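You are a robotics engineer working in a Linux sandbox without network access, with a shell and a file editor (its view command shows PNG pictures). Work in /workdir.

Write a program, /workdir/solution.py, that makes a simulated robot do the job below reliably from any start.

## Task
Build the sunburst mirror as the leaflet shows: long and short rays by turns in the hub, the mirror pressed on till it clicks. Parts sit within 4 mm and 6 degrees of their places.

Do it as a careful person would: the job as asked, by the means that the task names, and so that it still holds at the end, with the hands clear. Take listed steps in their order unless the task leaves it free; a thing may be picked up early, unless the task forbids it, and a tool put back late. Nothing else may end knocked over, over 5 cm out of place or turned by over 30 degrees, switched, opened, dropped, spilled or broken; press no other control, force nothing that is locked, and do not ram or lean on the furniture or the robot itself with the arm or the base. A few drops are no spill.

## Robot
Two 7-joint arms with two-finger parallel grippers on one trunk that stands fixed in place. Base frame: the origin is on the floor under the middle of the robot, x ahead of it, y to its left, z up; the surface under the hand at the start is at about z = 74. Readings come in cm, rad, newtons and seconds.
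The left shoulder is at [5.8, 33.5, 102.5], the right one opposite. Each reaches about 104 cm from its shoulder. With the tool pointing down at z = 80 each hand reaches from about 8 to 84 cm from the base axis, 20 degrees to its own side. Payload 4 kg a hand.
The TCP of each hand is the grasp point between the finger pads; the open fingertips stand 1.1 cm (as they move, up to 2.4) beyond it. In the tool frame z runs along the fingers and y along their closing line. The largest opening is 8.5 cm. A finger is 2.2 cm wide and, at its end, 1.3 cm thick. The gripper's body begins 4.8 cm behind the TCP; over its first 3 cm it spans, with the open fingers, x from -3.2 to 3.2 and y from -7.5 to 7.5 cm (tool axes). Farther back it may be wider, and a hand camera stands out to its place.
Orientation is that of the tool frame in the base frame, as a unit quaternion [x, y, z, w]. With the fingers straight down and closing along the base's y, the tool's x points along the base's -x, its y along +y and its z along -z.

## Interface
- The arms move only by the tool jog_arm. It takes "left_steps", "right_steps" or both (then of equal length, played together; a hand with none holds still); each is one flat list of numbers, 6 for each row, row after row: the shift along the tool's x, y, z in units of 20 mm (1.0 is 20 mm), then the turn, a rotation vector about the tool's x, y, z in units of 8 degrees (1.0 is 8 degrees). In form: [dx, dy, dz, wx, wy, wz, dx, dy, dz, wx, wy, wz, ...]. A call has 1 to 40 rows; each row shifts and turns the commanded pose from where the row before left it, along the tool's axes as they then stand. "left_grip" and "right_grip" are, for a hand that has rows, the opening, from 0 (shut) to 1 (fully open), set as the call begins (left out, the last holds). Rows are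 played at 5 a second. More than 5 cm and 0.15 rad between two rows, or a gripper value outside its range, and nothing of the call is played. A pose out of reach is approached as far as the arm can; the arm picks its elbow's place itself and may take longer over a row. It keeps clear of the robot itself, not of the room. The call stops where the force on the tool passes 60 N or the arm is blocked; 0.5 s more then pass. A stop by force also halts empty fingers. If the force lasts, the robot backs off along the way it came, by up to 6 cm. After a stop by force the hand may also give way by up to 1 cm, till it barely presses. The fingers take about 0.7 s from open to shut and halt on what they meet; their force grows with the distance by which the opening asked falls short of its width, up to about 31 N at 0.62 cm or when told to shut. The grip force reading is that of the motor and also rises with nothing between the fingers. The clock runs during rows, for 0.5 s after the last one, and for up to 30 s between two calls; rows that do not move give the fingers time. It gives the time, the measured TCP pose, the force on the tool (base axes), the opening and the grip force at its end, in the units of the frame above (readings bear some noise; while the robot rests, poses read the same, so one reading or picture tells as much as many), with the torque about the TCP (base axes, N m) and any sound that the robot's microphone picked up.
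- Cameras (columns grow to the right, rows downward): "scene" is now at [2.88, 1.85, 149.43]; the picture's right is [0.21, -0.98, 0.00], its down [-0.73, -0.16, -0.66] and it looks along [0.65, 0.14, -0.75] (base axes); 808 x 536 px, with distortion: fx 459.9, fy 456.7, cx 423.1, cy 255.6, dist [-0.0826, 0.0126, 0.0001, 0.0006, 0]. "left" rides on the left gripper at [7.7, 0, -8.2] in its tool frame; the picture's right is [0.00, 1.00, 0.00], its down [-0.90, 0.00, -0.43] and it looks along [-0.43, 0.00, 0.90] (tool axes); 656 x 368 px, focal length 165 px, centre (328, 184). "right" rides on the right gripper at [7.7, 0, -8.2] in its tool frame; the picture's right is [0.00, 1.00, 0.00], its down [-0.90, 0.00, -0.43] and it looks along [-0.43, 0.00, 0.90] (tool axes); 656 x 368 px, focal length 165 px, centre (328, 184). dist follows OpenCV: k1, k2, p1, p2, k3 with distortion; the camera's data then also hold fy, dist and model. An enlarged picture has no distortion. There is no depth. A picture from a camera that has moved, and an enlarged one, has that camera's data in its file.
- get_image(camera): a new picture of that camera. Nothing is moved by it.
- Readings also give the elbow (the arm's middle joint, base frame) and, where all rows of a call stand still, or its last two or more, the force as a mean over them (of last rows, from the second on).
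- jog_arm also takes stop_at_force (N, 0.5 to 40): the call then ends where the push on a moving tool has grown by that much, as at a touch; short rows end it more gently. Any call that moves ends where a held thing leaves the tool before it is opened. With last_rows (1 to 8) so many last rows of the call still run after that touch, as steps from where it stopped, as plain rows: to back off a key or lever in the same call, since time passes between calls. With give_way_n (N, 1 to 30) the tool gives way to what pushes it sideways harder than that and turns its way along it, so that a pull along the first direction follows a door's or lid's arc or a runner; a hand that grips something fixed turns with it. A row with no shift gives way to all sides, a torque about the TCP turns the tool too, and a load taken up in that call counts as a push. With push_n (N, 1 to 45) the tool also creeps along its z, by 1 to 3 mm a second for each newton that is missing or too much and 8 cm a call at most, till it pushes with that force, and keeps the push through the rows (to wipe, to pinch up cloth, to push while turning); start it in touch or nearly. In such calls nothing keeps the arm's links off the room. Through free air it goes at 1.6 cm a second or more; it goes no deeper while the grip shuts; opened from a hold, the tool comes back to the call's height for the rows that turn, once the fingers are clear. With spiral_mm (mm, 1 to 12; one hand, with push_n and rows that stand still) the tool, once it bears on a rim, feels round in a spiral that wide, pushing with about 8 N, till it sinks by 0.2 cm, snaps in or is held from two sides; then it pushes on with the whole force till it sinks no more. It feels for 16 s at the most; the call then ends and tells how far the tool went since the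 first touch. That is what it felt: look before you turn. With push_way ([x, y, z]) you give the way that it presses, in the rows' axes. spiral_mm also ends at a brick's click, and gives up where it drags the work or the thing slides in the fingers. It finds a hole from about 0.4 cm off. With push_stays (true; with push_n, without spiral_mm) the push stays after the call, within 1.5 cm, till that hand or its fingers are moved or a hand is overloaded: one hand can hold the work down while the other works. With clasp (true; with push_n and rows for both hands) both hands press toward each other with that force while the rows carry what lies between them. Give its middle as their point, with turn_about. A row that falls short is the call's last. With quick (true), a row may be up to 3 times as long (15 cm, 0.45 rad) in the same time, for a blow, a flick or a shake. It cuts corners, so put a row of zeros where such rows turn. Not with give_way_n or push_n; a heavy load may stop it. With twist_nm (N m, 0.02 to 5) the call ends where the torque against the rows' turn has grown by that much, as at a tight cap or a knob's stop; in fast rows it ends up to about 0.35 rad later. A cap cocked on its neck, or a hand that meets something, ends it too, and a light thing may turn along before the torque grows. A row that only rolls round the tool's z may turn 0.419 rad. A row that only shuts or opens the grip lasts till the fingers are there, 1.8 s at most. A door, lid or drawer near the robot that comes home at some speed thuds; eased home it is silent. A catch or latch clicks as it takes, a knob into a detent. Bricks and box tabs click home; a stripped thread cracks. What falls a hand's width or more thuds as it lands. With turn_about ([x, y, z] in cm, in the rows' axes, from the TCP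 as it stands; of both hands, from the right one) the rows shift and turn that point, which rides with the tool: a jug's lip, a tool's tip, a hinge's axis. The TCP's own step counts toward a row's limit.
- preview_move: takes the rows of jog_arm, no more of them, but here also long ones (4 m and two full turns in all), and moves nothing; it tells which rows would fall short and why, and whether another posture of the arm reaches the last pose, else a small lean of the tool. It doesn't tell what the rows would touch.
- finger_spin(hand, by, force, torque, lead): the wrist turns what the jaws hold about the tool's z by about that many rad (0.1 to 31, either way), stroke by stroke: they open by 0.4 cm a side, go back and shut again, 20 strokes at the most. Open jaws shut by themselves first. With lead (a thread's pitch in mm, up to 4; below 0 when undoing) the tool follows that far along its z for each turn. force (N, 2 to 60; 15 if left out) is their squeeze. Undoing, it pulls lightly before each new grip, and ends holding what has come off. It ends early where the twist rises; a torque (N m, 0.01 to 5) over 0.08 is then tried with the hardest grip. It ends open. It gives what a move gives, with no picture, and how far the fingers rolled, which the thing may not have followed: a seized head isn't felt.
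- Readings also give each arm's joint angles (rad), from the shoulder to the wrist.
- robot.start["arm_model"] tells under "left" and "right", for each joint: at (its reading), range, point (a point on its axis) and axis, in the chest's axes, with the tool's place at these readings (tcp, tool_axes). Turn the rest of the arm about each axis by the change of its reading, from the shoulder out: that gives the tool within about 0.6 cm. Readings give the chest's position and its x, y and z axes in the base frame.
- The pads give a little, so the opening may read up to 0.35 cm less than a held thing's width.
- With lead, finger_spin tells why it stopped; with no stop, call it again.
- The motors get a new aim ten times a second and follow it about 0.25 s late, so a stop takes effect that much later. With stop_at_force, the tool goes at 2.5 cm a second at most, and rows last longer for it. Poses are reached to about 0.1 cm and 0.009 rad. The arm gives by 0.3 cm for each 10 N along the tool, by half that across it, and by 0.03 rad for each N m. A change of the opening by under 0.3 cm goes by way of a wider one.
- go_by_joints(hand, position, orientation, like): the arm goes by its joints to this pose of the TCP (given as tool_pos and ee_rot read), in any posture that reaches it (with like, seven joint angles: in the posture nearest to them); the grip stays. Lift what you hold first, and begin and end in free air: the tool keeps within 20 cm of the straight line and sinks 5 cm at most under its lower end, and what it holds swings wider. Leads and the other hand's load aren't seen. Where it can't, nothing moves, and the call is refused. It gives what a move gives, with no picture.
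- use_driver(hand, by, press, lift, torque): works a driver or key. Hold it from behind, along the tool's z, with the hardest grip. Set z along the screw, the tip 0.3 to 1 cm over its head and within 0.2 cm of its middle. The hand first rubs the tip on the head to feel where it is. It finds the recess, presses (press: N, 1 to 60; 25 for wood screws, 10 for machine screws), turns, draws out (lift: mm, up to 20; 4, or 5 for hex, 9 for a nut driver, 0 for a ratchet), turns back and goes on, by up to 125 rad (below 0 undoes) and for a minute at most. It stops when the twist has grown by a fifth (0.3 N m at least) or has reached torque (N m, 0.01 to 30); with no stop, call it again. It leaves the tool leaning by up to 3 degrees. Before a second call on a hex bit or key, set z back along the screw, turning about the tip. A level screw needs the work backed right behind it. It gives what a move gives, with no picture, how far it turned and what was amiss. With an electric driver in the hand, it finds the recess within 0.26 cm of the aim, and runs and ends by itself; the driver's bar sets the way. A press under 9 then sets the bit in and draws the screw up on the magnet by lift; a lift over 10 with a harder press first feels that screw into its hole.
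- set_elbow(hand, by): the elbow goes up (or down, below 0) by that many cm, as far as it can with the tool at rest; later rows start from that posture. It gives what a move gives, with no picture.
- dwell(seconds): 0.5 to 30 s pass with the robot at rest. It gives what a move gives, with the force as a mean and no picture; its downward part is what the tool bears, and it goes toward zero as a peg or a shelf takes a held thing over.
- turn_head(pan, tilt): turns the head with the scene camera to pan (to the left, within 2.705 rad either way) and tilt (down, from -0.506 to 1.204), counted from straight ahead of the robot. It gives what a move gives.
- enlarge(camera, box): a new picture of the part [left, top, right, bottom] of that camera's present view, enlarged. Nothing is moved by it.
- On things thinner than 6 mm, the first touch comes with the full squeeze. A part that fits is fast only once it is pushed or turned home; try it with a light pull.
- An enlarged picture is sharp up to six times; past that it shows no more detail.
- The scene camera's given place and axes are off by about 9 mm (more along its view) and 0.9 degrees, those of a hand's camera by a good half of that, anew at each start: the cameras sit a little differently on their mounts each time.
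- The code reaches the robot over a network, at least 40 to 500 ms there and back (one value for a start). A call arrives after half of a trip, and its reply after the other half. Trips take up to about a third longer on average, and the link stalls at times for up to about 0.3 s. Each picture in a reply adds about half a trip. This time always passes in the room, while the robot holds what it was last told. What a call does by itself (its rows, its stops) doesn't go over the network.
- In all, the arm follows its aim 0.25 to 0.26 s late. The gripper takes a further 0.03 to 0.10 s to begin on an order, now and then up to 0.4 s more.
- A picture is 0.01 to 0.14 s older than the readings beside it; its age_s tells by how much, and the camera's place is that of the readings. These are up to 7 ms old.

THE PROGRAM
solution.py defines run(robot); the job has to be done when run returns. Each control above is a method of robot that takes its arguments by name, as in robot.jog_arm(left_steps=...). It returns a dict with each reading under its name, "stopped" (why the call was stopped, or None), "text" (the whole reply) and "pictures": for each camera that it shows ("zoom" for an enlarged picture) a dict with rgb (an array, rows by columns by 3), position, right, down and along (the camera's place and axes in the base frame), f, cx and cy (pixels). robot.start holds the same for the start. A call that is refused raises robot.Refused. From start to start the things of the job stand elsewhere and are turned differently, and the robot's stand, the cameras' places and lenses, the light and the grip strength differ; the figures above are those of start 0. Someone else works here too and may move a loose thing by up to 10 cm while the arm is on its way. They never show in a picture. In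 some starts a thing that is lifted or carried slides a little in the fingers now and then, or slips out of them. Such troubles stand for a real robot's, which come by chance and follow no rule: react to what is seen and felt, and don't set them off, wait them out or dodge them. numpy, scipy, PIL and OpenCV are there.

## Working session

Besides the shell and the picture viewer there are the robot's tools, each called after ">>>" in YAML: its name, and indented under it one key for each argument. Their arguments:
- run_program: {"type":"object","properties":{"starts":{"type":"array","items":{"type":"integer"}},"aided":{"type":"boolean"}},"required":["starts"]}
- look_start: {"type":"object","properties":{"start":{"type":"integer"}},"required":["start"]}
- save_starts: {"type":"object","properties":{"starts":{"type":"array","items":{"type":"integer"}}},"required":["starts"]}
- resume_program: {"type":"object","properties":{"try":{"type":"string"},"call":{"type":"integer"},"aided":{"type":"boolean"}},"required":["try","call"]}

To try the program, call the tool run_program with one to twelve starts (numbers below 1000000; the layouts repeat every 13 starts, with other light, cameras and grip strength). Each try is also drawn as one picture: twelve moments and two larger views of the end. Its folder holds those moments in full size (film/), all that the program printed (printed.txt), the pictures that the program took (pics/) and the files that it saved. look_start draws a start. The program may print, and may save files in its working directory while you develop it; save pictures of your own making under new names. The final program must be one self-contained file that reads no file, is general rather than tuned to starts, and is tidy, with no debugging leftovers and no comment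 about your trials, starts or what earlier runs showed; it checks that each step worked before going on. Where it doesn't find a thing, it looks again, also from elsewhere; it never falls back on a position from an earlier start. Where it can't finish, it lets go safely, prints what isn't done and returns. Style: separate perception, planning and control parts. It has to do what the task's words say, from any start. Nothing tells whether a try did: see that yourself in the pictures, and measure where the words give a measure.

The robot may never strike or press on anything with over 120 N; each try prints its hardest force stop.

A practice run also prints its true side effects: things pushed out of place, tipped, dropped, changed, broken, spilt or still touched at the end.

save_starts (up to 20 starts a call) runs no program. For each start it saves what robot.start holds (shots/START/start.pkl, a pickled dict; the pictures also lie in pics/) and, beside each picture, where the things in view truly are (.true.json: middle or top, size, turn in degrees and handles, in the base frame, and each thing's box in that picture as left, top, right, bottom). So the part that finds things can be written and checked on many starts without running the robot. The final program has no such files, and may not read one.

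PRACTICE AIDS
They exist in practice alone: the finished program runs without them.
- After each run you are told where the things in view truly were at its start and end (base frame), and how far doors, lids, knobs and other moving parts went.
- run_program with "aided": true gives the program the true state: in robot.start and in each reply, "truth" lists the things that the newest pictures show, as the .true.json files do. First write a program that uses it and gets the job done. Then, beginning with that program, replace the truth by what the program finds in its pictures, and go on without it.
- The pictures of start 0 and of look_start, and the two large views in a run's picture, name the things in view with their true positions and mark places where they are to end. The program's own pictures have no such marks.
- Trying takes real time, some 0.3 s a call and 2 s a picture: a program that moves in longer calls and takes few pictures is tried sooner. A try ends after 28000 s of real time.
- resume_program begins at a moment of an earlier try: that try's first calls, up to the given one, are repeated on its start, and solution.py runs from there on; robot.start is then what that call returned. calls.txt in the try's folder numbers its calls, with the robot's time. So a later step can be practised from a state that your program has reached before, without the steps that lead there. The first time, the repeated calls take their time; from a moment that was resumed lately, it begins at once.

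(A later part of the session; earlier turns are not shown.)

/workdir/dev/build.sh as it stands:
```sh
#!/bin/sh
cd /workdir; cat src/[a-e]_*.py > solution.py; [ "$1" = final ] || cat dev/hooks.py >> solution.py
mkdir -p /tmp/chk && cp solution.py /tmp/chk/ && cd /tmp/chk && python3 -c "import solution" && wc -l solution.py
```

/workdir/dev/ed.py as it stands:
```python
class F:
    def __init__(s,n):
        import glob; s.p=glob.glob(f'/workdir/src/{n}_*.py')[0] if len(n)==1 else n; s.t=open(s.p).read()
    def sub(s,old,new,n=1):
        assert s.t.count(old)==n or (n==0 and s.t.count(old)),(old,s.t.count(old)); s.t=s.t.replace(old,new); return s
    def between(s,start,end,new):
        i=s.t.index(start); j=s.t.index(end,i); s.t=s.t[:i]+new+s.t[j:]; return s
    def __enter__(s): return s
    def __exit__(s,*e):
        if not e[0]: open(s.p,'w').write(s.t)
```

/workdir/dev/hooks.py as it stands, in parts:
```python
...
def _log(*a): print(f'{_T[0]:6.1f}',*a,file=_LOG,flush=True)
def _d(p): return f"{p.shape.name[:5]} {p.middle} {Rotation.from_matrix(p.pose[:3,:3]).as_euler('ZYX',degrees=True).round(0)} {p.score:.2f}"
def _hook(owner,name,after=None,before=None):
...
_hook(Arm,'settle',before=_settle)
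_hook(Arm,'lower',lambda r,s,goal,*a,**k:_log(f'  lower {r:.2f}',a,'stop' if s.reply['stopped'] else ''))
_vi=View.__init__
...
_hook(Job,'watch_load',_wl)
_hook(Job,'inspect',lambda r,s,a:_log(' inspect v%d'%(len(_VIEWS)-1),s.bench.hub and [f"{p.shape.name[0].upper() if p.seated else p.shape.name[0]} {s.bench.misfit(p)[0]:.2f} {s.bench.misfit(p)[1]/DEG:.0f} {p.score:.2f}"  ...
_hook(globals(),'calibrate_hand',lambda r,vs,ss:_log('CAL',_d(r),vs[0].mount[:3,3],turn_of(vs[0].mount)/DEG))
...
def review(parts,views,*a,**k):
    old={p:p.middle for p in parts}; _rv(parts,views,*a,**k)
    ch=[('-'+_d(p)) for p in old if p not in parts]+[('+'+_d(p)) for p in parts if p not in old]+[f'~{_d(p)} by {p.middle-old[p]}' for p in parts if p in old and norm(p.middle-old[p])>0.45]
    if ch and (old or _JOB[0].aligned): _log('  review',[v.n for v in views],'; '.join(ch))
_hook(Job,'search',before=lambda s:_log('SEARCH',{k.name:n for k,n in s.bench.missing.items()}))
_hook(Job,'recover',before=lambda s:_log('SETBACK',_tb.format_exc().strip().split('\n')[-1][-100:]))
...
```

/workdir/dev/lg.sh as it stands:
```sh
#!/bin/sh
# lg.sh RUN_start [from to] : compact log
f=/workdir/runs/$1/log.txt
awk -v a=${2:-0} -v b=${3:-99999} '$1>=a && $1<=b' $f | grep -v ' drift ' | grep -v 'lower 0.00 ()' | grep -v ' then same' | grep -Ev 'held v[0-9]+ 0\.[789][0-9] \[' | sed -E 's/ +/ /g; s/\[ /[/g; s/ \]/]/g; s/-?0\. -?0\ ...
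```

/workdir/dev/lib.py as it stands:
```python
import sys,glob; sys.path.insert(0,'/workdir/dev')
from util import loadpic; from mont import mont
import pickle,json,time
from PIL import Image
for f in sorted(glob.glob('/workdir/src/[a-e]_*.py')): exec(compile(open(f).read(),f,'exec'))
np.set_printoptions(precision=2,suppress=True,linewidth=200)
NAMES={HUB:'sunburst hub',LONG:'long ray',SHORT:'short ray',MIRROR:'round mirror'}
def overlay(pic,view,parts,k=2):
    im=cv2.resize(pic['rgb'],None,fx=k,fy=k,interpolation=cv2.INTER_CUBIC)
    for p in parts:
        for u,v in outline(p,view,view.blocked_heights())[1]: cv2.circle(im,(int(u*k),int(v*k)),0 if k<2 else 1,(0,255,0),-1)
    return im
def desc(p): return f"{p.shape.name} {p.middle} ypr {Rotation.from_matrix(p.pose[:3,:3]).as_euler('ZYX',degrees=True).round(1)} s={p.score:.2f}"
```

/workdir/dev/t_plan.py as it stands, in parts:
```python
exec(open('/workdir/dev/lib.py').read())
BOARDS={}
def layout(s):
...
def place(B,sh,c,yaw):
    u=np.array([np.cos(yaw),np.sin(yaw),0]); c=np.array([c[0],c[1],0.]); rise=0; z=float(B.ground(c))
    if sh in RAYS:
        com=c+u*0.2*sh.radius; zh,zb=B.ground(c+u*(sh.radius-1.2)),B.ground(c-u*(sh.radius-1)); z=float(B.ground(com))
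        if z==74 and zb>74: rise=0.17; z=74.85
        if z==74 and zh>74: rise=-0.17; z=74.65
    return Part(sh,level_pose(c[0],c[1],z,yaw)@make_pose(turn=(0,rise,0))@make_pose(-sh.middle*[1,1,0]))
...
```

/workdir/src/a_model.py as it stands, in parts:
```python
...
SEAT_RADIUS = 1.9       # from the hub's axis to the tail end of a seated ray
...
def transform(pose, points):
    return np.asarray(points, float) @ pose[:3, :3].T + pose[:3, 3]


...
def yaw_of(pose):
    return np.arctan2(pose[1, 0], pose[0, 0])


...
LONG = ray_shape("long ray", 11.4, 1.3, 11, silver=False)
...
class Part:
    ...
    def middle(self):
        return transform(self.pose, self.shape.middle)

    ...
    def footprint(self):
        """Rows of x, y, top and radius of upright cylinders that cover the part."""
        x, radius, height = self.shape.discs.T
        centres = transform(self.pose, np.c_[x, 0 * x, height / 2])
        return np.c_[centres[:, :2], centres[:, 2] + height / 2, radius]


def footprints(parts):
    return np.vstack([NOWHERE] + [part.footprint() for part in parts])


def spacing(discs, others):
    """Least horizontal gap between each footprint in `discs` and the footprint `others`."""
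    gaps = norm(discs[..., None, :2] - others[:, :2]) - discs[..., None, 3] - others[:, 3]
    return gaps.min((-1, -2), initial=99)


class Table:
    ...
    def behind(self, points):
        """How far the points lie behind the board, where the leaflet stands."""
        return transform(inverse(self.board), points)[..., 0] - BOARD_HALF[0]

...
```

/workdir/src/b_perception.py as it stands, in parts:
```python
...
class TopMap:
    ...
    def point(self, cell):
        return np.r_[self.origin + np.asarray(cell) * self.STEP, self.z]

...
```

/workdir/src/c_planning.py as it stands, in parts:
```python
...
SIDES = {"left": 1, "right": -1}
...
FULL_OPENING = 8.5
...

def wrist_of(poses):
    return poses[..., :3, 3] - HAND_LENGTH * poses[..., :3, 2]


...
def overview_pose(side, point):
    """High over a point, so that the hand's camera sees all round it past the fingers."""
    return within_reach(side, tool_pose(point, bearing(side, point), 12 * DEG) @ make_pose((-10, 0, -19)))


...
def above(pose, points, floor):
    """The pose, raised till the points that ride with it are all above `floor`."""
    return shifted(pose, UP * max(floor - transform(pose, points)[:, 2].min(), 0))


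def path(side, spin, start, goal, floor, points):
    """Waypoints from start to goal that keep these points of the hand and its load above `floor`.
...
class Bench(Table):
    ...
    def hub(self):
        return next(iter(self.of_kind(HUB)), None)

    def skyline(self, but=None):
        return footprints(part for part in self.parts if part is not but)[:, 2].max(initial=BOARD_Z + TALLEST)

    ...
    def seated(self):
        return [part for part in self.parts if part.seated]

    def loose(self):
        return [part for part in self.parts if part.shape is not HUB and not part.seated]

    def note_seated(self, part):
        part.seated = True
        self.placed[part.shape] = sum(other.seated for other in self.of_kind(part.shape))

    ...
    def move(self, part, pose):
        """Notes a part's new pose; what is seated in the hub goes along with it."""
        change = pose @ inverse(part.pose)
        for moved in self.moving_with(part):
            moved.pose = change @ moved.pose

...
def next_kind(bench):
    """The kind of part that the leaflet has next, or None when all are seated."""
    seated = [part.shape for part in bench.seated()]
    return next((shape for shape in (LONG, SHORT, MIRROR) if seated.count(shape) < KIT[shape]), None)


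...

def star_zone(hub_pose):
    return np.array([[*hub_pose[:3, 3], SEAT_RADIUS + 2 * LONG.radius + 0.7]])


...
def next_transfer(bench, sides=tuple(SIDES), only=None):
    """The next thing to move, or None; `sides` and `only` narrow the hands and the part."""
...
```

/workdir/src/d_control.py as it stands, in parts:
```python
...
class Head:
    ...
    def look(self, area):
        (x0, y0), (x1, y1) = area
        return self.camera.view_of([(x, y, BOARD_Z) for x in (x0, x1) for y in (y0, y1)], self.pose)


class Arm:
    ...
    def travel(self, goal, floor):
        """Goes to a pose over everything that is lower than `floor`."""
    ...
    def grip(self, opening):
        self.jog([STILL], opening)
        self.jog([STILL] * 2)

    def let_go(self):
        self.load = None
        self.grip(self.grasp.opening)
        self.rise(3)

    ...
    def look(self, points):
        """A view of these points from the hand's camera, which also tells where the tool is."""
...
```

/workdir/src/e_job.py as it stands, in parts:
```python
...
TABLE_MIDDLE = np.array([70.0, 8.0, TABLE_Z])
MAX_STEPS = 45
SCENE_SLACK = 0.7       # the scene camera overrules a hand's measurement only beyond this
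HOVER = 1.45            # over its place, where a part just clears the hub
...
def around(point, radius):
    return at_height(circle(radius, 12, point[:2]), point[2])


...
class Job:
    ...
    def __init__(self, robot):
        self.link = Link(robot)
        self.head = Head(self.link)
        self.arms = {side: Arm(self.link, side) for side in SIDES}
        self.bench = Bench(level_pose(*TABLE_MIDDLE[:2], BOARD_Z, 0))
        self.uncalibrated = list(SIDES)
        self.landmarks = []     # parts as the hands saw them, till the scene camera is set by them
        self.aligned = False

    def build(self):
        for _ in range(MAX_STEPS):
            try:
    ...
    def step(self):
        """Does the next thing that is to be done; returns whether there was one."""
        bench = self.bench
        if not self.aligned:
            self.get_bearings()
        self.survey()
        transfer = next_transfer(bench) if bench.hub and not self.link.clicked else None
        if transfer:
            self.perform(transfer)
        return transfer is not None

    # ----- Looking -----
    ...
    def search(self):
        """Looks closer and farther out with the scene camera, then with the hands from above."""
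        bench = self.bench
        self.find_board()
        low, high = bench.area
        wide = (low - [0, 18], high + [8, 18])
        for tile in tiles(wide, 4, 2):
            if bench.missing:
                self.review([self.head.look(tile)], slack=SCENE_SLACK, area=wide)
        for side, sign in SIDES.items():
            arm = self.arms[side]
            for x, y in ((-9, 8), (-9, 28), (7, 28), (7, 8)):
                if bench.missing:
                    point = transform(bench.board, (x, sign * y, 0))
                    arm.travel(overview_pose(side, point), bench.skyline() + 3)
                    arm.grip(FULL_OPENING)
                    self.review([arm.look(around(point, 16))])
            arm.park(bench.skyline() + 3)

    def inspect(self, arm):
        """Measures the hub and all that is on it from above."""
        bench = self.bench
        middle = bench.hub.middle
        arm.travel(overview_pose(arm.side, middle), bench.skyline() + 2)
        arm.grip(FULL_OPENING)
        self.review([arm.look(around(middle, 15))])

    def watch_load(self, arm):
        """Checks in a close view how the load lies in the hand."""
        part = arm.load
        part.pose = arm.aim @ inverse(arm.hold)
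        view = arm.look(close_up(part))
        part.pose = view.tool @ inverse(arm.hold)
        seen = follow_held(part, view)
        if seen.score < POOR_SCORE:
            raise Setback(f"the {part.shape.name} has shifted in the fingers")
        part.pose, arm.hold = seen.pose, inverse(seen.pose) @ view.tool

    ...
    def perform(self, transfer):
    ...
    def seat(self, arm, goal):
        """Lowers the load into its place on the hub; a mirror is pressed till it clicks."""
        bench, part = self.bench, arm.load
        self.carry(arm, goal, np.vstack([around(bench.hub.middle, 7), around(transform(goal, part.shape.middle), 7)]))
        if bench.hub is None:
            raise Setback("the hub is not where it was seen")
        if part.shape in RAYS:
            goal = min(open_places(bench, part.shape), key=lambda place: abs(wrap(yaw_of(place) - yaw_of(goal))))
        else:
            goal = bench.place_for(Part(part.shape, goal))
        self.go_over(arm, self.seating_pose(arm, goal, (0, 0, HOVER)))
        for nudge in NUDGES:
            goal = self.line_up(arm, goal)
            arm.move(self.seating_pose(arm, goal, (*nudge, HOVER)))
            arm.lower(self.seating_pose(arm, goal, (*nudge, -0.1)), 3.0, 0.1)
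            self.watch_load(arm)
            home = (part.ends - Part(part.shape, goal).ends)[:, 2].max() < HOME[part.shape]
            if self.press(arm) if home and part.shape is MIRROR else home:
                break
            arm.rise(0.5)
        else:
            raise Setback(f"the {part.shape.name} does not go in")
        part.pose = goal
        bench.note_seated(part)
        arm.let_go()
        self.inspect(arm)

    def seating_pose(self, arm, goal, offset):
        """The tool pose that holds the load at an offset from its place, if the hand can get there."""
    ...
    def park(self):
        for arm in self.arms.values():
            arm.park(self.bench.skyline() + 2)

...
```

```bash
cd /workdir; cat > /tmp/e3.py <<'E'
import sys; sys.path.insert(0,'/workdir/dev')
from ed import F
with F('c') as f:
    f.sub('''def star_zone(hub_pose):
    return np.array([[*hub_pose[:3, 3], SEAT_RADIUS + 2 * LONG.radius + 0.7]])''','''def star_zone(hub_pose):
    """Footprint of the finished sunburst, with room for a finger all round."""
    return np.array([[*hub_pose[:3, 3], SEAT_RADIUS + 2 * LONG.radius + 2.5]])''')
with F('e') as f:
    f.sub('''        transfer = next_transfer(bench) if bench.hub and not self.link.clicked else None
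        if transfer:
            self.perform(transfer)
        return transfer is not None
''','''        if self.link.clicked:
            return False
        transfer = next_transfer(bench) if bench.hub else None
        if transfer:
            self.perform(transfer)
        else:
            self.dead_ends += 1
            self.look_closer()
        return self.dead_ends < MAX_DEAD_ENDS
''')
    f.sub('''"""Does the next thing that is to be done; returns whether there was one."""''','''"""Does the next thing that is to be done; returns whether to go on."""''')
    f.sub('''MAX_STEPS = 45
''','''MAX_STEPS, MAX_DEAD_ENDS = 45, 3
''')
    f.sub('''        self.aligned = False

    def build''','''        self.aligned = False
        self.dead_ends = 0

    def build''')
    f.between('''        for side, sign in SIDES.items():
            arm = self.arms[side]
            for x, y in ((-9''','    def watch_load','''        for side, sign in SIDES.items():
            for x, y in ((-9, 8), (-9, 28), (7, 28), (7, 8)):
                if bench.missing:
                    self.inspect(self.arms[side], transform(bench.board, (x, sign * y, 0)))
            self.park()

    def look_closer(self):
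        """Measures each loose part with the nearer hand's camera."""
        for part in self.bench.loose():
            self.inspect(self.arms[nearer_side(part.middle)], part.middle)
            self.park()

    def inspect(self, arm, point):
        """Measures all that lies round a point from above."""
        arm.travel(overview_pose(arm.side, point), self.bench.skyline() + 2)
        arm.grip(FULL_OPENING)
        self.review([arm.look(around(point, 15))])

''')
    f.sub('''        arm.let_go()
        self.inspect(arm)

    def seating_pose''','''        arm.let_go()
        self.inspect(arm, bench.hub.middle)

    def seating_pose''')
    f.sub('''        arm.let_go()
        self.inspect(arm)
''','''        arm.let_go()
        self.inspect(arm, hub.middle)
''')
with F('c') as f:
    f.sub('''def wrist_of(poses):''','''def nearer_side(point):
    return "left" if point[1] > 0 else "right"


def wrist_of(poses):''')
with F('/workdir/dev/hooks.py') as f:
    f.sub("_hook(Job,'inspect',lambda r,s,a:","_hook(Job,'inspect',lambda r,s,a,pt:")
    f.sub("_hook(Job,'search',","_hook(Job,'look_closer',before=lambda s:_log('DEADEND',[_d(p) for p in s.bench.loose()]))\n_hook(Job,'search',")
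    f.sub("_hook(Arm,'lower',","_hook(Arm,'grip',lambda r,s,o:o==0 and _log('  shut',s.opening))\n_hook(Arm,'lower',")
E
python3 /tmp/e3.py; time python3 dev/t_plan.py; dev/build.sh
```

```text
0 OK   9s lL0 lL0 lL1 lS*3 lL4 lS0 lS0 rS1 lS*7 lS2 lM2
1 OK   5s lL0 lL0 lL0 lL3 lS0 lS1 rS2 lS3 lM2
2 OK   6s lL0 lL0 lL1 rL4 rS0 rS0 rS1 rS*5 rS1 rM2
3 OK   5s lH*0 lL0 lL0 lL0 lL3 lS0 rS0 rS3 rS4 rM2
4 OK   8s lL0 lL0 lL0 rS*4 lL1 lS0 rS1 rS1 lS3 lM2
5 OK   4s lL0 lL0 lL0 lL2 lS0 rS1 lS1 lS3 rM2
6 OK   5s lL0 lL0 lL0 lL2 lS0 lS0 rS1 rS*7 lS0 rM2
7 OK   8s lL0 lL0 lL0 lL1 lS0 lS0 rS1 rS2 rM2
8 OK   9s lL0 lL0 lL0 lL*10 lL0 lS0 lS0 lS1 lS2 lM2
9 OK   7s lL0 lL0 lL1 lL16 rS0 rS1 lS2 rS7 rM2
10 OK   5s lL0 lL0 lL0 lL2 lS0 rS1 rS5 rS*8 lS0 rM2
11 OK   4s lL0 lL0 lL1 lL6 lS0 lS1 rS2 rS*5 lS0 lM2
12 OK   8s lL0 lL0 lL2 rS*4 lL4 rS0 rS1 rS1 rS4 rM2
1891 solution.py
real	1m24.638s
user	1m17.118s
sys	0m7.656s
```

```bash
cd /workdir; cat > dev/t_plan2.py <<'E'
import sys
__name__='x'
exec(open('/workdir/dev/t_plan.py').read())
def perturb(B,rng):
    for _ in range(100):
        c=B.loose()+([B.hub] if not B.seated() else [])
        p=c[rng.integers(len(c))]; a=rng.uniform(0,6.28); r=rng.uniform(4,10)
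        q=place(B,p.shape,p.middle+[r*np.cos(a),r*np.sin(a),0],yaw_of(p.pose)+rng.uniform(-.4,.4))
        if spacing(q.footprint(),footprints(o for o in B.parts if o is not p))>0.1 and q.footprint()[:,0].min()>50 and B.behind(q.footprint()[:,:3]).max()<3:
            p.pose=q.pose; return f'[{p.shape.name[0]}>{p.middle[:2].round()}]'
    return ''
def sim2(seed):
    rng=np.random.default_rng(seed); B=layout(seed%13); out=[]; when=rng.integers(0,7,3)
    for n in range(30):
        for k in when:
            if k==n and B.loose(): out.append(perturb(B,rng))
        t=next_transfer(B)
        if t is None: break
        out.append(f"{t.side[0]}{t.part.shape.name[0].upper()}{'' if t.seat else '*'}{t.cost:.0f}")
        B.move(t.part,t.goal)
        if t.seat: B.note_seated(t.part)
    return B,('OK  ' if next_kind(B) is None else 'FAIL')+' '+' '.join(out)
if len(sys.argv)>2:
    for seed in range(int(sys.argv[1]),int(sys.argv[2])): print(seed,sim2(seed)[1],flush=True)
E
OMP_NUM_THREADS=1 nohup python3 dev/t_plan2.py 0 200 > /tmp/plan2.txt 2>&1 &
```

```text
(no output)
```

>>> run_program:
  starts: [25,13,14,15,16,17,18,19,20,21,22,23]

```text
start 25: the program did not end by itself; ended at 178 s after 274 calls; force stops 0; side effects: none; picture: runs/016_start25/film.png
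truly, at the start (base frame, cm): sunburst hub middle [69.5, -0.5, 75.9], turned -90.0 degrees; long ray middle [59.0, 27.5, 75.8], turned 79.0 degrees; short ray middle [61.1, -23.4, 75.8], turned -2.0 degrees; long ray middle [66.8, 12.2, 75.8], turned 5.0 degrees; short ray middle [64.3, -15.6, 75.8], turned 96.0 degrees; long ray middle [73.0, 24.2, 75.8], turned 92.0 degrees; short ray middle [72.8, -13.9, 75.8], turned -99.0 degrees; long ray middle [80.0, 27.3, 75.8], turned -89.0 degrees; short ray middle [76.5, -26.3, 75.8], turned 112.0 degrees; round mirror middle [65.0, -34.1, 75.6], turned 46.0 degrees; sunburst mirror project board middle [69.5, -0.5, 74.4], turned -90.0 degrees
truly, at the end (base frame, cm): sunburst hub middle [69.5, -0.5, 75.9], turned -90.0 degrees; long ray middle [59.0, 27.5, 75.8], turned 79.0 degrees; short ray middle [61.1, -23.4, 75.8], turned -2.0 degrees; long ray middle [66.8, 12.2, 75.8], turned 5.0 degrees; short ray middle [64.3, -15.6, 75.8], turned 96.0 degrees; long ray middle [73.0, 24.2, 75.8], turned 92.0 degrees; short ray middle [72.8, -13.9, 75.8], turned -99.0 degrees; long ray middle [80.0, 27.3, 75.8], turned -89.0 degrees; short ray middle [76.5, -26.3, 75.8], turned 112.0 degrees; round mirror middle [65.0, -34.1, 75.6], turned 46.0 degrees
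Setback: the board is not in sight.
Setback: the board is not in sight.
Setback: the board is not in sight.
Setback: the board is not in sight.
Setback: the board is not in sight.
Setback: the board is not in sight.
Setback: the board is not in sight.
Setback: the board is not in sight.
Setback: the board is not in sight.
Setback: the board is not in sight.
Setback: the board is not in sight.
Setback: the board is not in sight.
Setback: the board is not in sight.
Setback: the board is not in sight.
Setback: the board is not in sight.
Setback: the board is not in sight.
Setback: the board is not in sight.
Setback: the board is not in sight.
Setback: the board is not in sight.
Setback: the board is not in sight.
Setback: the board is not in sight.
Setback: the board is not in sight.
Setback: the board is not in sight.
Setback: the board is not in sight.
Setback: the board is not in sight.
Setback: the board is not in sight.
Setback: the board is not in sight.
Setback: the board is not in sight.
Setback: the board is not in sight.
Setback: the board is not in sight.

start 13: the program did not end by itself; ended at 355 s after 165 calls; force stops 0; side effects: none; picture: runs/016_start13/film.png
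truly, at the start (base frame, cm): sunburst hub middle [66.3, 11.9, 75.9], turned -18.0 degrees; long ray middle [53.5, 27.1, 75.6], turned 117.0 degrees; short ray middle [56.1, 2.7, 75.8], turned -82.0 degrees; long ray middle [64.9, 32.9, 75.8], turned 105.0 degrees; short ray middle [65.8, -0.8, 75.8], turned 29.0 degrees; long ray middle [72.9, 27.7, 75.8], turned -112.0 degrees; short ray middle [73.5, -10.5, 75.8], turned -105.0 degrees; long ray middle [82.4, 43.3, 75.8], turned -77.0 degrees; short ray middle [82.2, -3.0, 75.8], turned 139.0 degrees; round mirror middle [62.9, -14.5, 75.6], turned -165.0 degrees; sunburst mirror project board middle [69.5, 14.5, 74.4], turned -90.0 degrees
truly, at the end (base frame, cm): sunburst hub middle [66.3, 11.9, 75.9], turned -18.0 degrees; long ray middle [73.1, 15.4, 75.8], turned 27.0 degrees; short ray middle [58.3, -3.7, 75.8], turned 150.0 degrees; long ray middle [62.8, 18.6, 75.8], turned 118.0 degrees; short ray middle [71.2, 0.5, 75.8], turned 32.0 degrees; long ray middle [59.7, 8.4, 75.8], turned -153.0 degrees; short ray middle [73.5, -10.5, 75.8], turned -105.0 degrees; long ray middle [82.4, 43.3, 75.8], turned -77.0 degrees; short ray middle [82.2, -3.0, 75.8], turned 139.0 degrees; round mirror middle [62.9, -14.5, 75.6], turned -165.0 degrees

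start 14: the program ran to its end; ended at 713 s after 378 calls; force stops 0; side effects: none; picture: runs/016_start14/film.png
truly, at the start (base frame, cm): sunburst hub middle [65.7, 16.1, 75.9], turned 149.0 degrees; long ray middle [50.0, 27.7, 75.0], turned -76.0 degrees; short ray middle [53.0, -1.5, 75.0], turned 99.0 degrees; long ray middle [60.0, 35.7, 75.8], turned 100.0 degrees; short ray middle [61.3, -8.3, 75.8], turned 146.0 degrees; long ray middle [73.0, 34.2, 75.8], turned 92.0 degrees; short ray middle [74.0, -11.9, 75.8], turned 92.0 degrees; long ray middle [79.5, 21.3, 75.8], turned -87.0 degrees; short ray middle [78.4, -0.3, 75.8], turned 1.0 degrees; round mirror middle [59.8, -16.9, 75.6], turned 110.0 degrees; sunburst mirror project board middle [69.5, 9.5, 74.4], turned -90.0 degrees
truly, at the end (base frame, cm): sunburst hub middle [65.7, 16.1, 75.9], turned 150.0 degrees; long ray middle [69.6, 22.6, 75.8], turned 59.0 degrees; short ray middle [64.3, 21.8, 75.8], turned 105.0 degrees; long ray middle [59.3, 19.9, 75.8], turned 149.0 degrees; short ray middle [67.2, 10.3, 75.8], turned -75.0 degrees; long ray middle [61.9, 9.5, 75.8], turned -120.0 degrees; short ray middle [60.1, 14.6, 75.8], turned -164.0 degrees; long ray middle [72.3, 12.2, 75.8], turned -30.0 degrees; short ray middle [71.3, 17.6, 75.8], turned 15.0 degrees; round mirror middle [65.7, 16.1, 77.1], turned 116.0 degrees
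Setback: the fingers did not close on the mirror.
Done: the mirror has clicked and all parts sit within 1.4 mm and 1.2 degrees of their places.

start 15: the program did not end by itself; ended at 566 s after 331 calls; force stops 0; side effects: none; picture: runs/016_start15/film.png
truly, at the start (base frame, cm): sunburst hub middle [68.6, -3.2, 75.9], turned 103.0 degrees; long ray middle [57.0, 16.7, 75.8], turned -173.0 degrees; short ray middle [55.9, -20.6, 75.8], turned -96.0 degrees; long ray middle [66.0, 24.2, 75.8], turned 86.0 degrees; short ray middle [61.9, -21.6, 75.8], turned -68.0 degrees; long ray middle [72.6, 28.7, 75.8], turned -115.0 degrees; short ray middle [73.7, -22.3, 75.8], turned -67.0 degrees; long ray middle [80.1, 15.4, 75.8], turned -120.0 degrees; short ray middle [82.4, -24.6, 75.8], turned -169.0 degrees; round mirror middle [63.3, -36.9, 75.2], turned -38.0 degrees; sunburst mirror project board middle [69.5, -0.5, 74.4], turned -90.0 degrees
truly, at the end (base frame, cm): sunburst hub middle [63.6, -5.9, 75.9], turned 103.0 degrees; long ray middle [57.2, -1.9, 75.8], turned 148.0 degrees; short ray middle [58.0, -7.3, 75.8], turned -167.0 degrees; long ray middle [70.1, -9.9, 75.8], turned -32.0 degrees; short ray middle [62.3, -0.2, 75.8], turned 103.0 degrees; long ray middle [67.7, 0.5, 75.8], turned 58.0 degrees; short ray middle [65.0, -11.6, 75.8], turned -76.0 degrees; long ray middle [59.6, -12.4, 75.8], turned -122.0 degrees; short ray middle [82.4, -24.6, 75.8], turned -169.0 degrees; round mirror middle [63.3, -36.9, 75.2], turned -38.0 degrees; sunburst mirror leaflet middle [100.8, -9.2, 87.3], turned -92.0 degrees; sunburst mirror project board middle [69.5, -0.5, 74.4], turned -90.0 degrees
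Setback: the hub is not where it was seen.

start 16: the program ran to its end; ended at 752 s after 380 calls; force stops 0; side effects: none; picture: runs/016_start16/film.png
truly, at the start (base frame, cm): sunburst hub middle [61.6, 6.9, 75.9], turned -129.0 degrees; long ray middle [53.3, 28.8, 75.6], turned -113.0 degrees; short ray middle [54.0, -10.4, 75.7], turned -141.0 degrees; long ray middle [65.7, 36.5, 75.8], turned 76.0 degrees; short ray middle [57.2, -19.7, 75.8], turned 57.0 degrees; long ray middle [70.3, 21.5, 75.8], turned 152.0 degrees; short ray middle [73.9, -11.1, 75.8], turned 107.0 degrees; long ray middle [80.0, 29.1, 75.8], turned 88.0 degrees; short ray middle [79.9, -7.5, 75.8], turned 75.0 degrees; round mirror middle [66.7, -21.7, 75.6], turned 120.0 degrees; sunburst mirror project board middle [69.5, 4.5, 74.4], turned -90.0 degrees
truly, at the end (base frame, cm): sunburst hub middle [65.7, 6.9, 75.9], turned -129.0 degrees; long ray middle [73.2, 7.7, 75.8], turned 6.0 degrees; short ray middle [61.1, 10.6, 75.8], turned 141.0 degrees; long ray middle [58.1, 6.2, 75.8], turned -175.0 degrees; short ray middle [61.9, 2.3, 75.8], turned -129.0 degrees; long ray middle [64.8, 14.5, 75.8], turned 96.0 degrees; short ray middle [70.2, 3.3, 75.8], turned -39.0 degrees; long ray middle [66.4, -0.6, 75.8], turned -84.0 degrees; short ray middle [69.4, 11.4, 75.8], turned 51.0 degrees; round mirror middle [65.7, 6.9, 77.1], turned 118.0 degrees
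Done: the mirror has clicked and all parts sit within 1.4 mm and 0.6 degrees of their places.

start 17: the program ran to its end; ended at 907 s after 483 calls; force stops 0; side effects: none; picture: runs/016_start17/film.png
truly, at the start (base frame, cm): sunburst hub middle [63.4, 9.3, 75.9], turned -176.0 degrees; long ray middle [57.0, 41.6, 75.8], turned 103.0 degrees; short ray middle [54.0, -7.1, 75.8], turned 89.0 degrees; long ray middle [59.9, 29.0, 75.8], turned -46.0 degrees; short ray middle [61.3, -0.9, 75.8], turned 152.0 degrees; long ray middle [68.9, 40.0, 75.8], turned -19.0 degrees; short ray middle [72.1, -9.0, 75.8], turned -87.0 degrees; long ray middle [75.4, 24.1, 75.8], turned -169.0 degrees; short ray middle [79.8, -10.6, 75.8], turned -17.0 degrees; round mirror middle [59.9, -14.3, 75.6], turned -88.0 degrees; sunburst mirror project board middle [68.2, 10.0, 74.4], turned -89.0 degrees
truly, at the end (base frame, cm): sunburst hub middle [63.4, 9.4, 75.9], turned -177.0 degrees; long ray middle [55.8, 8.9, 75.8], turned -176.0 degrees; short ray middle [67.2, 13.8, 75.8], turned 48.0 degrees; long ray middle [63.0, 17.0, 75.8], turned 94.0 degrees; short ray middle [59.5, 5.0, 75.8], turned -132.0 degrees; long ray middle [70.9, 9.9, 75.8], turned 3.0 degrees; short ray middle [59.0, 13.3, 75.8], turned 138.0 degrees; long ray middle [63.8, 1.8, 75.8], turned -87.0 degrees; short ray middle [67.7, 5.5, 75.8], turned -42.0 degrees; round mirror middle [63.4, 9.4, 77.1], turned -90.0 degrees
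Setback: the short ray has shifted in the fingers.
Done: the mirror has clicked and all parts sit within 1.5 mm and 1.4 degrees of their places.

start 18: the program ran to its end; ended at 1013 s after 567 calls; force stops 0; side effects: none; picture: runs/016_start18/film.png
truly, at the start (base frame, cm): sunburst hub middle [66.4, 15.1, 75.9], turned -134.0 degrees; long ray middle [54.8, 44.0, 75.8], turned -146.0 degrees; short ray middle [54.3, -4.6, 75.8], turned -167.0 degrees; long ray middle [64.9, 29.5, 75.8], turned -149.0 degrees; short ray middle [63.3, -8.2, 75.8], turned 82.0 degrees; long ray middle [65.6, 42.3, 75.8], turned -63.0 degrees; short ray middle [71.4, 0.4, 75.8], turned -114.0 degrees; long ray middle [77.8, 27.3, 75.8], turned 97.0 degrees; short ray middle [80.9, 7.3, 75.8], turned -46.0 degrees; round mirror middle [74.8, -16.2, 75.3], turned 49.0 degrees; sunburst mirror project board middle [69.5, 19.5, 74.4], turned -90.0 degrees
truly, at the end (base frame, cm): sunburst hub middle [66.4, 15.1, 75.9], turned -134.0 degrees; long ray middle [61.2, 9.6, 75.8], turned -134.0 degrees; short ray middle [66.5, 9.3, 75.8], turned -89.0 degrees; long ray middle [60.9, 20.3, 75.8], turned 136.0 degrees; short ray middle [60.5, 15.0, 75.8], turned -179.0 degrees; long ray middle [71.6, 20.7, 75.8], turned 47.0 degrees; short ray middle [72.3, 15.2, 75.8], turned 1.0 degrees; long ray middle [71.9, 9.9, 75.8], turned -44.0 degrees; short ray middle [66.2, 21.0, 75.8], turned 91.0 degrees; round mirror middle [66.4, 15.1, 77.1], turned 14.0 degrees
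Setback: the hub is not where it was seen.
Setback: the hub is not where it was seen.
Setback: the hub is not where it was seen.
Setback: the hub is not where it was seen.
Setback: the long ray is not where it was seen.
Setback: the hub is not where it was seen.
Setback: the long ray is not where it was seen.
Setback: the hub is not where it was seen.
Setback: the long ray is not where it was seen.
Setback: the mirror slipped out of the right hand.
Setback: the mirror slipped out of the right hand.
Setback: the fingers did not close on the mirror.
Done: the mirror has clicked and all parts sit within 1.0 mm and 0.3 degrees of their places.

start 19: the program ran to its end; ended at 708 s after 373 calls; force stops 0; side effects: none; picture: runs/016_start19/film.png
truly, at the start (base frame, cm): sunburst hub middle [64.8, 11.3, 75.9], turned -180.0 degrees; long ray middle [55.0, 40.3, 75.8], turned -54.0 degrees; short ray middle [56.7, -9.2, 75.8], turned -133.0 degrees; long ray middle [61.3, 21.4, 75.8], turned 17.0 degrees; short ray middle [68.0, -5.5, 75.8], turned -4.0 degrees; long ray middle [74.1, 33.9, 75.8], turned -35.0 degrees; short ray middle [73.2, -17.5, 75.8], turned 63.0 degrees; long ray middle [80.3, 21.9, 75.8], turned -158.0 degrees; short ray middle [80.0, -9.6, 75.8], turned -92.0 degrees; round mirror middle [62.9, -22.6, 75.6], turned -145.0 degrees; sunburst mirror project board middle [69.5, 9.5, 74.4], turned -90.0 degrees
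truly, at the end (base frame, cm): sunburst hub middle [64.8, 11.3, 75.9], turned -180.0 degrees; long ray middle [59.5, 5.9, 75.8], turned -135.0 degrees; short ray middle [64.9, 5.4, 75.8], turned -90.0 degrees; long ray middle [59.5, 16.6, 75.8], turned 135.0 degrees; short ray middle [64.8, 17.2, 75.8], turned 90.0 degrees; long ray middle [70.1, 6.0, 75.8], turned -45.0 degrees; short ray middle [58.9, 11.3, 75.8], turned -179.0 degrees; long ray middle [70.1, 16.6, 75.8], turned 46.0 degrees; short ray middle [70.6, 11.3, 75.8], turned 0.0 degrees; round mirror middle [64.8, 11.3, 77.1], turned -116.0 degrees
Done: the mirror has clicked and all parts sit within 1.6 mm and 1.0 degrees of their places.

start 20: the program ran to its end; ended at 690 s after 347 calls; force stops 0; side effects: none; picture: runs/016_start20/film.png
truly, at the start (base frame, cm): sunburst hub middle [66.1, 10.2, 75.9], turned 101.0 degrees; long ray middle [58.6, 26.5, 75.8], turned -109.0 degrees; short ray middle [52.9, -16.2, 75.8], turned -97.0 degrees; long ray middle [66.9, 36.8, 75.8], turned 83.0 degrees; short ray middle [58.3, -4.4, 75.8], turned -5.0 degrees; long ray middle [71.4, 24.6, 75.8], turned -172.0 degrees; short ray middle [69.0, -5.1, 75.8], turned 134.0 degrees; long ray middle [77.4, 33.1, 75.8], turned -32.0 degrees; short ray middle [81.1, -12.9, 75.8], turned -174.0 degrees; round mirror middle [63.5, -19.7, 75.6], turned -119.0 degrees; sunburst mirror project board middle [69.0, 11.9, 74.4], turned -93.0 degrees
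truly, at the end (base frame, cm): sunburst hub middle [66.0, 10.2, 75.9], turned 101.0 degrees; long ray middle [70.3, 16.5, 75.8], turned 56.0 degrees; short ray middle [71.8, 11.4, 75.8], turned 10.0 degrees; long ray middle [61.8, 3.9, 75.8], turned -124.0 degrees; short ray middle [64.9, 16.0, 75.8], turned 101.0 degrees; long ray middle [59.7, 14.6, 75.8], turned 146.0 degrees; short ray middle [60.2, 9.1, 75.8], turned -169.0 degrees; long ray middle [72.3, 6.0, 75.8], turned -34.0 degrees; short ray middle [67.1, 4.5, 75.8], turned -79.0 degrees; round mirror middle [66.0, 10.2, 77.1], turned -115.0 degrees
Done: the mirror has clicked and all parts sit within 1.7 mm and 0.7 degrees of their places.

start 21: the program ran to its end; ended at 720 s after 413 calls; force stops 0; side effects: none; picture: runs/016_start21/film.png
truly, at the start (base frame, cm): sunburst hub middle [66.1, 30.5, 75.9], turned -158.0 degrees; long ray middle [57.2, 44.3, 75.8], turned -89.0 degrees; short ray middle [59.0, 0.4, 75.8], turned -87.0 degrees; long ray middle [62.9, 49.9, 75.8], turned -101.0 degrees; short ray middle [62.4, 7.8, 75.8], turned -6.0 degrees; long ray middle [73.6, 47.5, 75.8], turned -100.0 degrees; short ray middle [71.3, 4.5, 75.8], turned 134.0 degrees; long ray middle [82.6, 54.1, 75.7], turned 128.0 degrees; short ray middle [81.5, 5.6, 75.8], turned -17.0 degrees; round mirror middle [66.6, -3.8, 75.6], turned 87.0 degrees; sunburst mirror project board middle [69.5, 19.5, 74.4], turned -90.0 degrees
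truly, at the end (base frame, cm): sunburst hub middle [66.1, 30.5, 75.9], turned -158.0 degrees; long ray middle [59.2, 33.4, 75.8], turned 157.0 degrees; short ray middle [68.3, 25.1, 75.8], turned -68.0 degrees; long ray middle [63.1, 23.5, 75.8], turned -113.0 degrees; short ray middle [71.6, 32.6, 75.8], turned 21.0 degrees; long ray middle [69.1, 37.4, 75.8], turned 67.0 degrees; short ray middle [60.6, 28.3, 75.8], turned -158.0 degrees; long ray middle [73.1, 27.5, 75.8], turned -23.0 degrees; short ray middle [64.0, 35.9, 75.8], turned 111.0 degrees; round mirror middle [66.1, 30.5, 77.1], turned 94.0 degrees
Done: the mirror has clicked and all parts sit within 1.8 mm and 0.5 degrees of their places.

start 22: the program did not end by itself; ended at 385 s after 214 calls; force stops 0; side effects: sun ray6 is still touched; picture: runs/016_start22/film.png
truly, at the start (base frame, cm): sunburst hub middle [63.7, 9.2, 75.9], turned -40.0 degrees; long ray middle [56.5, 31.5, 75.8], turned 74.0 degrees; short ray middle [52.2, -9.0, 75.0], turned 99.0 degrees; long ray middle [66.0, 29.2, 75.8], turned 86.0 degrees; short ray middle [66.1, -14.6, 75.8], turned -94.0 degrees; long ray middle [75.2, 22.2, 75.8], turned 68.0 degrees; short ray middle [73.0, -14.6, 75.8], turned -88.0 degrees; long ray middle [94.3, 27.6, 75.0], turned -30.0 degrees; short ray middle [78.7, -11.6, 75.8], turned -98.0 degrees; round mirror middle [64.1, -26.3, 75.6], turned 113.0 degrees; sunburst mirror project board middle [69.5, 4.5, 74.4], turned -90.0 degrees
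truly, at the end (base frame, cm): sunburst hub middle [63.7, 9.2, 75.9], turned -40.0 degrees; long ray middle [58.8, 3.4, 75.8], turned -130.0 degrees; short ray middle [52.2, -9.0, 75.0], turned 99.0 degrees; long ray middle [57.9, 14.1, 75.8], turned 140.0 degrees; short ray middle [66.1, -14.6, 75.8], turned -94.0 degrees; long ray middle [68.6, 14.9, 75.8], turned 50.0 degrees; short ray middle [73.0, -14.6, 75.8], turned -88.0 degrees; long ray middle [69.5, 4.3, 76.6], turned -40.0 degrees; short ray middle [76.3, -12.9, 75.8], turned -62.0 degrees; round mirror middle [64.1, -26.3, 75.6], turned 113.0 degrees; sunburst mirror project board middle [69.5, 4.5, 74.4], turned -90.0 degrees; sunburst mirror leaflet middle [88.3, -11.6, 87.9], turned -58.0 degrees
Setback: the long ray does not go in.

start 23: the program ran to its end; ended at 964 s after 584 calls; force stops 0; side effects: none; picture: runs/016_start23/film.png
truly, at the start (base frame, cm): sunburst hub middle [67.5, 11.3, 75.9], turned 3.0 degrees; long ray middle [56.0, 34.5, 75.8], turned 29.0 degrees; short ray middle [54.2, -9.8, 75.6], turned 119.0 degrees; long ray middle [66.3, 32.0, 75.8], turned -73.0 degrees; short ray middle [68.5, -14.2, 75.8], turned -95.0 degrees; long ray middle [74.1, 36.6, 75.8], turned -76.0 degrees; short ray middle [73.3, -16.0, 75.8], turned -88.0 degrees; long ray middle [78.5, 23.2, 75.8], turned -89.0 degrees; short ray middle [83.7, -12.4, 75.8], turned -110.0 degrees; round mirror middle [66.6, -25.4, 75.6], turned -64.0 degrees; sunburst mirror project board middle [69.7, 3.1, 74.4], turned -90.0 degrees
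truly, at the end (base frame, cm): sunburst hub middle [67.2, 11.4, 75.9], turned 3.0 degrees; long ray middle [59.7, 10.9, 75.8], turned -176.0 degrees; short ray middle [63.3, 7.0, 75.8], turned -129.0 degrees; long ray middle [66.9, 19.0, 75.8], turned 92.0 degrees; short ray middle [71.2, 15.8, 75.8], turned 46.0 degrees; long ray middle [74.8, 11.8, 75.8], turned 3.0 degrees; short ray middle [62.8, 15.3, 75.8], turned 138.0 degrees; long ray middle [67.8, 3.8, 75.8], turned -84.0 degrees; short ray middle [71.6, 7.5, 75.8], turned -41.0 degrees; round mirror middle [67.2, 11.4, 77.1], turned -63.0 degrees
Setback: the short ray does not go in.
Setback: the short ray does not go in.
Done: the mirror has clicked and all parts sit within 2.0 mm and 3.1 degrees of their places.
```

```bash
cd /workdir; for s in 25 13 15 22; do echo == $s; ls runs/016_start$s; tail -n 12 runs/016_start$s/printed.txt | cut -c1-200; tail -n 2 runs/016_start$s/calls.txt | cut -c1-200; W=200 dev/lg.sh 016_start$s | tail -n 5; done; grep -c OK /tmp/plan2.txt; grep FAIL /tmp/plan2.txt; free -m
```

```text
== 25
calls.txt
film
film.png
log.txt
pics
printed.txt
solution.py
Setback: the board is not in sight.
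Setback: the board is not in sight.
Setback: the board is not in sight.
Setback: the board is not in sight.
Setback: the board is not in sight.
Setback: the board is not in sight.
Setback: the board is not in sight.
Setback: the board is not in sight.
Setback: the board is not in sight.
Setback: the board is not in sight.
Setback: the board is not in sight.
Setback: the board is not in sight.
273 177.3 s turn_head
274 178.4 s get_image
 154.0 SETBACK <run_path>.Setback: the board is not in sight
 159.3 SETBACK <run_path>.Setback: the board is not in sight
 164.7 SETBACK <run_path>.Setback: the board is not in sight
 170.2 SETBACK <run_path>.Setback: the board is not in sight
 175.6 SETBACK <run_path>.Setback: the board is not in sight
== 13
calls.txt
film
film.png
log.txt
pics
printed.txt
solution.py
164 354.3 s enlarge
165 354.6 s enlarge
 325.1 took v51 1.42 long [72.93 27.72 75.5] [-112. ] 0.89 off [-0.2 0.02 0.01]
 332.6 hover [-0.04 0.07 1.42] hub [66.26 11.92] 27.3
 339.4 lower 0.00 (3.0, 0.1) 
 339.4 bottom [-0.07 0.05 0.] [-0.19 -0.07 -0.04]
 349.8 inspect v57 ['L 0.05 1 0.80', 'L 0.14 0 0.79', 'L 0.08 0 0.80']
== 15
calls.txt
film
film.png
log.txt
pics
printed.txt
solution.py
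Setback: the hub is not where it was seen.
330 566.1 s jog_arm
331 566.2 s enlarge
 536.1 hover [-0.01 -0.01 1.44] hub [63.64 -5.91] 13.2
 541.9 lower 0.00 (3.0, 0.1) 
 541.9 bottom [-0.06 -0.02 0.08] [-0.14 0.41 0.16]
 552.3 inspect v112 ['S 0.06 0 0.84', 'S 0.06 0 0.86', 'S 0.07 0 0.84', 'L 0.05 0 0.88', 'L 0.05 1 0.77', 'L 0.10 0 0.91', 'L 0.10 1 0.83']
 556.2 PLAN v115 right short [82.47 -24.53 75.5] [-169. ] 0.73 -> aside [68.5 -24.44 75.5] 120 cost 5.3 grasp [5.14 -0. 2.91] roll 0.00
== 22
calls.txt
film
film.png
log.txt
pics
printed.txt
solution.py
Setback: the long ray does not go in.
213 379.4 s enlarge
214 385.0 s jog_arm
 373.6 hover [0.06 0.01 1.5] hub [63.66 9.19] 4.7
 379.2 lower 0.45 (3.0, 0.1) stop
 379.2 held v81 0.83 SLID [-2.04 -0.07 2.32] [0.51 26.16 0.85]
 379.2 bottom [-2.14 -0.02 2.73] [0.41 26.05 0.75]
 385.0 SETBACK <run_path>.Setback: the long ray does not go in
194
24 FAIL lL0 lL0 [l>[68. 36.]] [l>[86. 20.]] lL1
26 FAIL lL0 lL0 lL1 [s>[ 70. -14.]] [l>[86. 50.]] lS*3
32 FAIL lL0 [s>[ 69. -13.]] lL0 lL0 lL2 lS0 lS0 [m>[ 57. -21.]] [s>[ 86. -13.]] rS1
66 FAIL lL0 [l>[86. 25.]] lL0 lL0
107 FAIL [l>[62. 21.]] lH*0 lL0 lL0 lL0 [s>[ 56. -15.]] lL3 rS1 [s>[86. -2.]] lS1 rS3
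114 FAIL lL0 [l>[59. 35.]] lL0 lL0 lL2 lS0 [s>[ 86. -16.]] rS1 [s>[ 64. -16.]] lS1
               total        used        free      shared  buff/cache   available
Mem:            3987         374        3547          13         293        3613
Swap:              0           0           0
```

```bash
cd /workdir; python3 - <<'E'
import cv2,glob,numpy as np
ims=[cv2.imread(f'/workdir/runs/{f}.png') for f in ('016_start25/pics/006_scene','016_start18/pics/014_zoom','016_start18/pics/017_zoom','016_start18/pics/020_zoom','016_start18/pics/022_zoom','016_start18/pics/009_zoom')]
out=[]
for im in ims:
    k=min(460/im.shape[1],360/im.shape[0]); im=cv2.resize(im,None,fx=k,fy=k,interpolation=cv2.INTER_AREA); out.append(np.pad(im,((0,361-im.shape[0]),(0,461-im.shape[1]),(0,0))))
cv2.imwrite('/tmp/o.png',np.vstack([np.hstack(out[:3]),np.hstack(out[3:])]))
E
```

```text
(no output)
```

View /tmp/o.png

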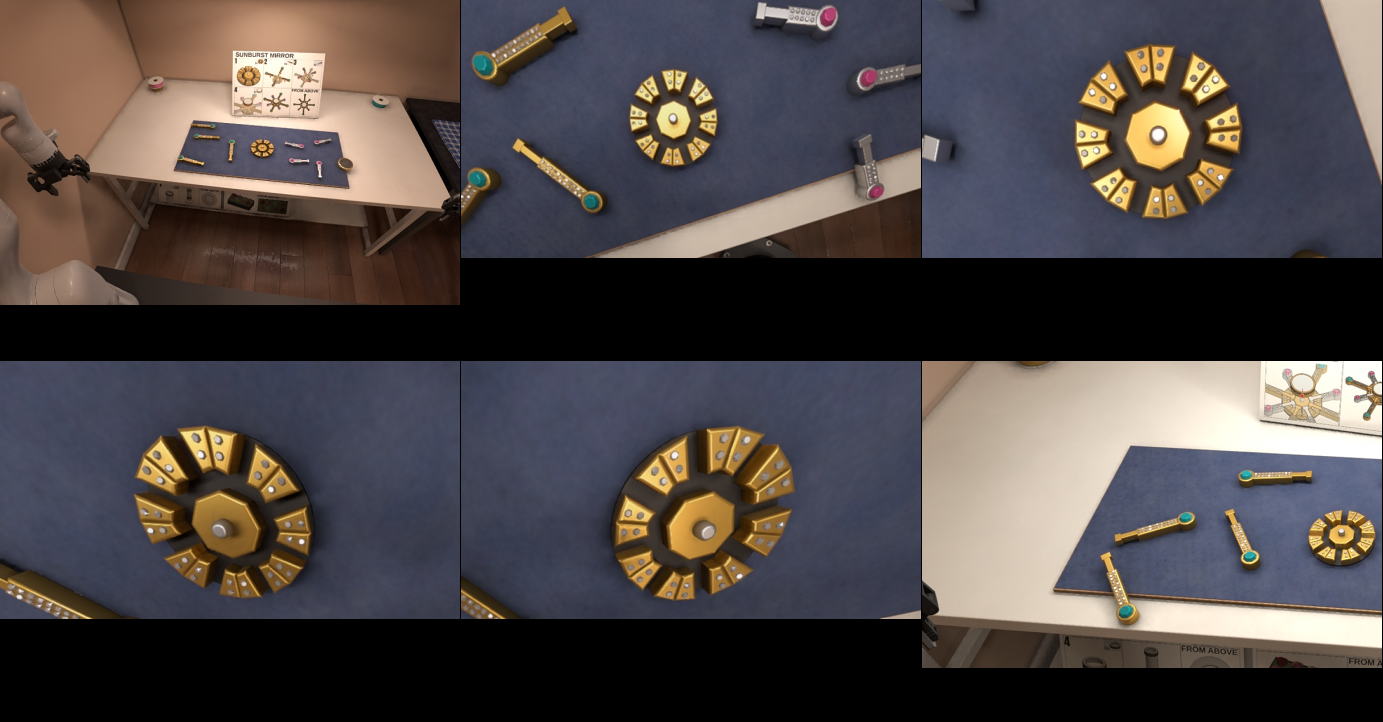

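>>> save_starts:
  starts: [100,101,102,103,104,105,106,107,108,109,110,111,112,113,114,115,116,117,118,119]

```text
shots/100: start.pkl, pics/000_scene.true.json, pics/000_right.true.json, pics/000_left.true.json
shots/101: start.pkl, pics/000_scene.true.json, pics/000_right.true.json, pics/000_left.true.json
shots/102: start.pkl, pics/000_scene.true.json, pics/000_right.true.json, pics/000_left.true.json
shots/103: start.pkl, pics/000_scene.true.json, pics/000_right.true.json, pics/000_left.true.json
shots/104: start.pkl, pics/000_scene.true.json, pics/000_right.true.json, pics/000_left.true.json
shots/105: start.pkl, pics/000_scene.true.json, pics/000_right.true.json, pics/000_left.true.json
shots/106: start.pkl, pics/000_scene.true.json, pics/000_right.true.json, pics/000_left.true.json
shots/107: start.pkl, pics/000_scene.true.json, pics/000_right.true.json, pics/000_left.true.json
shots/108: start.pkl, pics/000_scene.true.json, pics/000_right.true.json, pics/000_left.true.json
shots/109: start.pkl, pics/000_scene.true.json, pics/000_right.true.json, pics/000_left.true.json
shots/110: start.pkl, pics/000_scene.true.json, pics/000_right.true.json, pics/000_left.true.json
shots/111: start.pkl, pics/000_scene.true.json, pics/000_right.true.json, pics/000_left.true.json
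shots/112: start.pkl, pics/000_scene.true.json, pics/000_right.true.json, pics/000_left.true.json
shots/113: start.pkl, pics/000_scene.true.json, pics/000_right.true.json, pics/000_left.true.json
shots/114: start.pkl, pics/000_scene.true.json, pics/000_right.true.json, pics/000_left.true.json
shots/115: start.pkl, pics/000_scene.true.json, pics/000_right.true.json, pics/000_left.true.json
shots/116: start.pkl, pics/000_scene.true.json, pics/000_right.true.json, pics/000_left.true.json
shots/117: start.pkl, pics/000_scene.true.json, pics/000_right.true.json, pics/000_left.true.json
shots/118: start.pkl, pics/000_scene.true.json, pics/000_right.true.json, pics/000_left.true.json
shots/119: start.pkl, pics/000_scene.true.json, pics/000_right.true.json, pics/000_left.true.json
```

>>> save_starts:
  starts: [120,121,122,123,124,125,126,127,128,129,130,131,132,133,134,135,136,137,138,25]

```text
shots/120: start.pkl, pics/000_scene.true.json, pics/000_right.true.json, pics/000_left.true.json
shots/121: start.pkl, pics/000_scene.true.json, pics/000_right.true.json, pics/000_left.true.json
shots/122: start.pkl, pics/000_scene.true.json, pics/000_right.true.json, pics/000_left.true.json
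shots/123: start.pkl, pics/000_scene.true.json, pics/000_right.true.json, pics/000_left.true.json
shots/124: start.pkl, pics/000_scene.true.json, pics/000_right.true.json, pics/000_left.true.json
shots/125: start.pkl, pics/000_scene.true.json, pics/000_right.true.json, pics/000_left.true.json
shots/126: start.pkl, pics/000_scene.true.json, pics/000_right.true.json, pics/000_left.true.json
shots/127: start.pkl, pics/000_scene.true.json, pics/000_right.true.json, pics/000_left.true.json
shots/128: start.pkl, pics/000_scene.true.json, pics/000_right.true.json, pics/000_left.true.json
shots/129: start.pkl, pics/000_scene.true.json, pics/000_right.true.json, pics/000_left.true.json
shots/130: start.pkl, pics/000_scene.true.json, pics/000_right.true.json, pics/000_left.true.json
shots/131: start.pkl, pics/000_scene.true.json, pics/000_right.true.json, pics/000_left.true.json
shots/132: start.pkl, pics/000_scene.true.json, pics/000_right.true.json, pics/000_left.true.json
shots/133: start.pkl, pics/000_scene.true.json, pics/000_right.true.json, pics/000_left.true.json
shots/134: start.pkl, pics/000_scene.true.json, pics/000_right.true.json, pics/000_left.true.json
shots/135: start.pkl, pics/000_scene.true.json, pics/000_right.true.json, pics/000_left.true.json
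shots/136: start.pkl, pics/000_scene.true.json, pics/000_right.true.json, pics/000_left.true.json
shots/137: start.pkl, pics/000_scene.true.json, pics/000_right.true.json, pics/000_left.true.json
shots/138: start.pkl, pics/000_scene.true.json, pics/000_right.true.json, pics/000_left.true.json
shots/25: start.pkl, pics/000_scene.true.json, pics/000_right.true.json, pics/000_left.true.json
```

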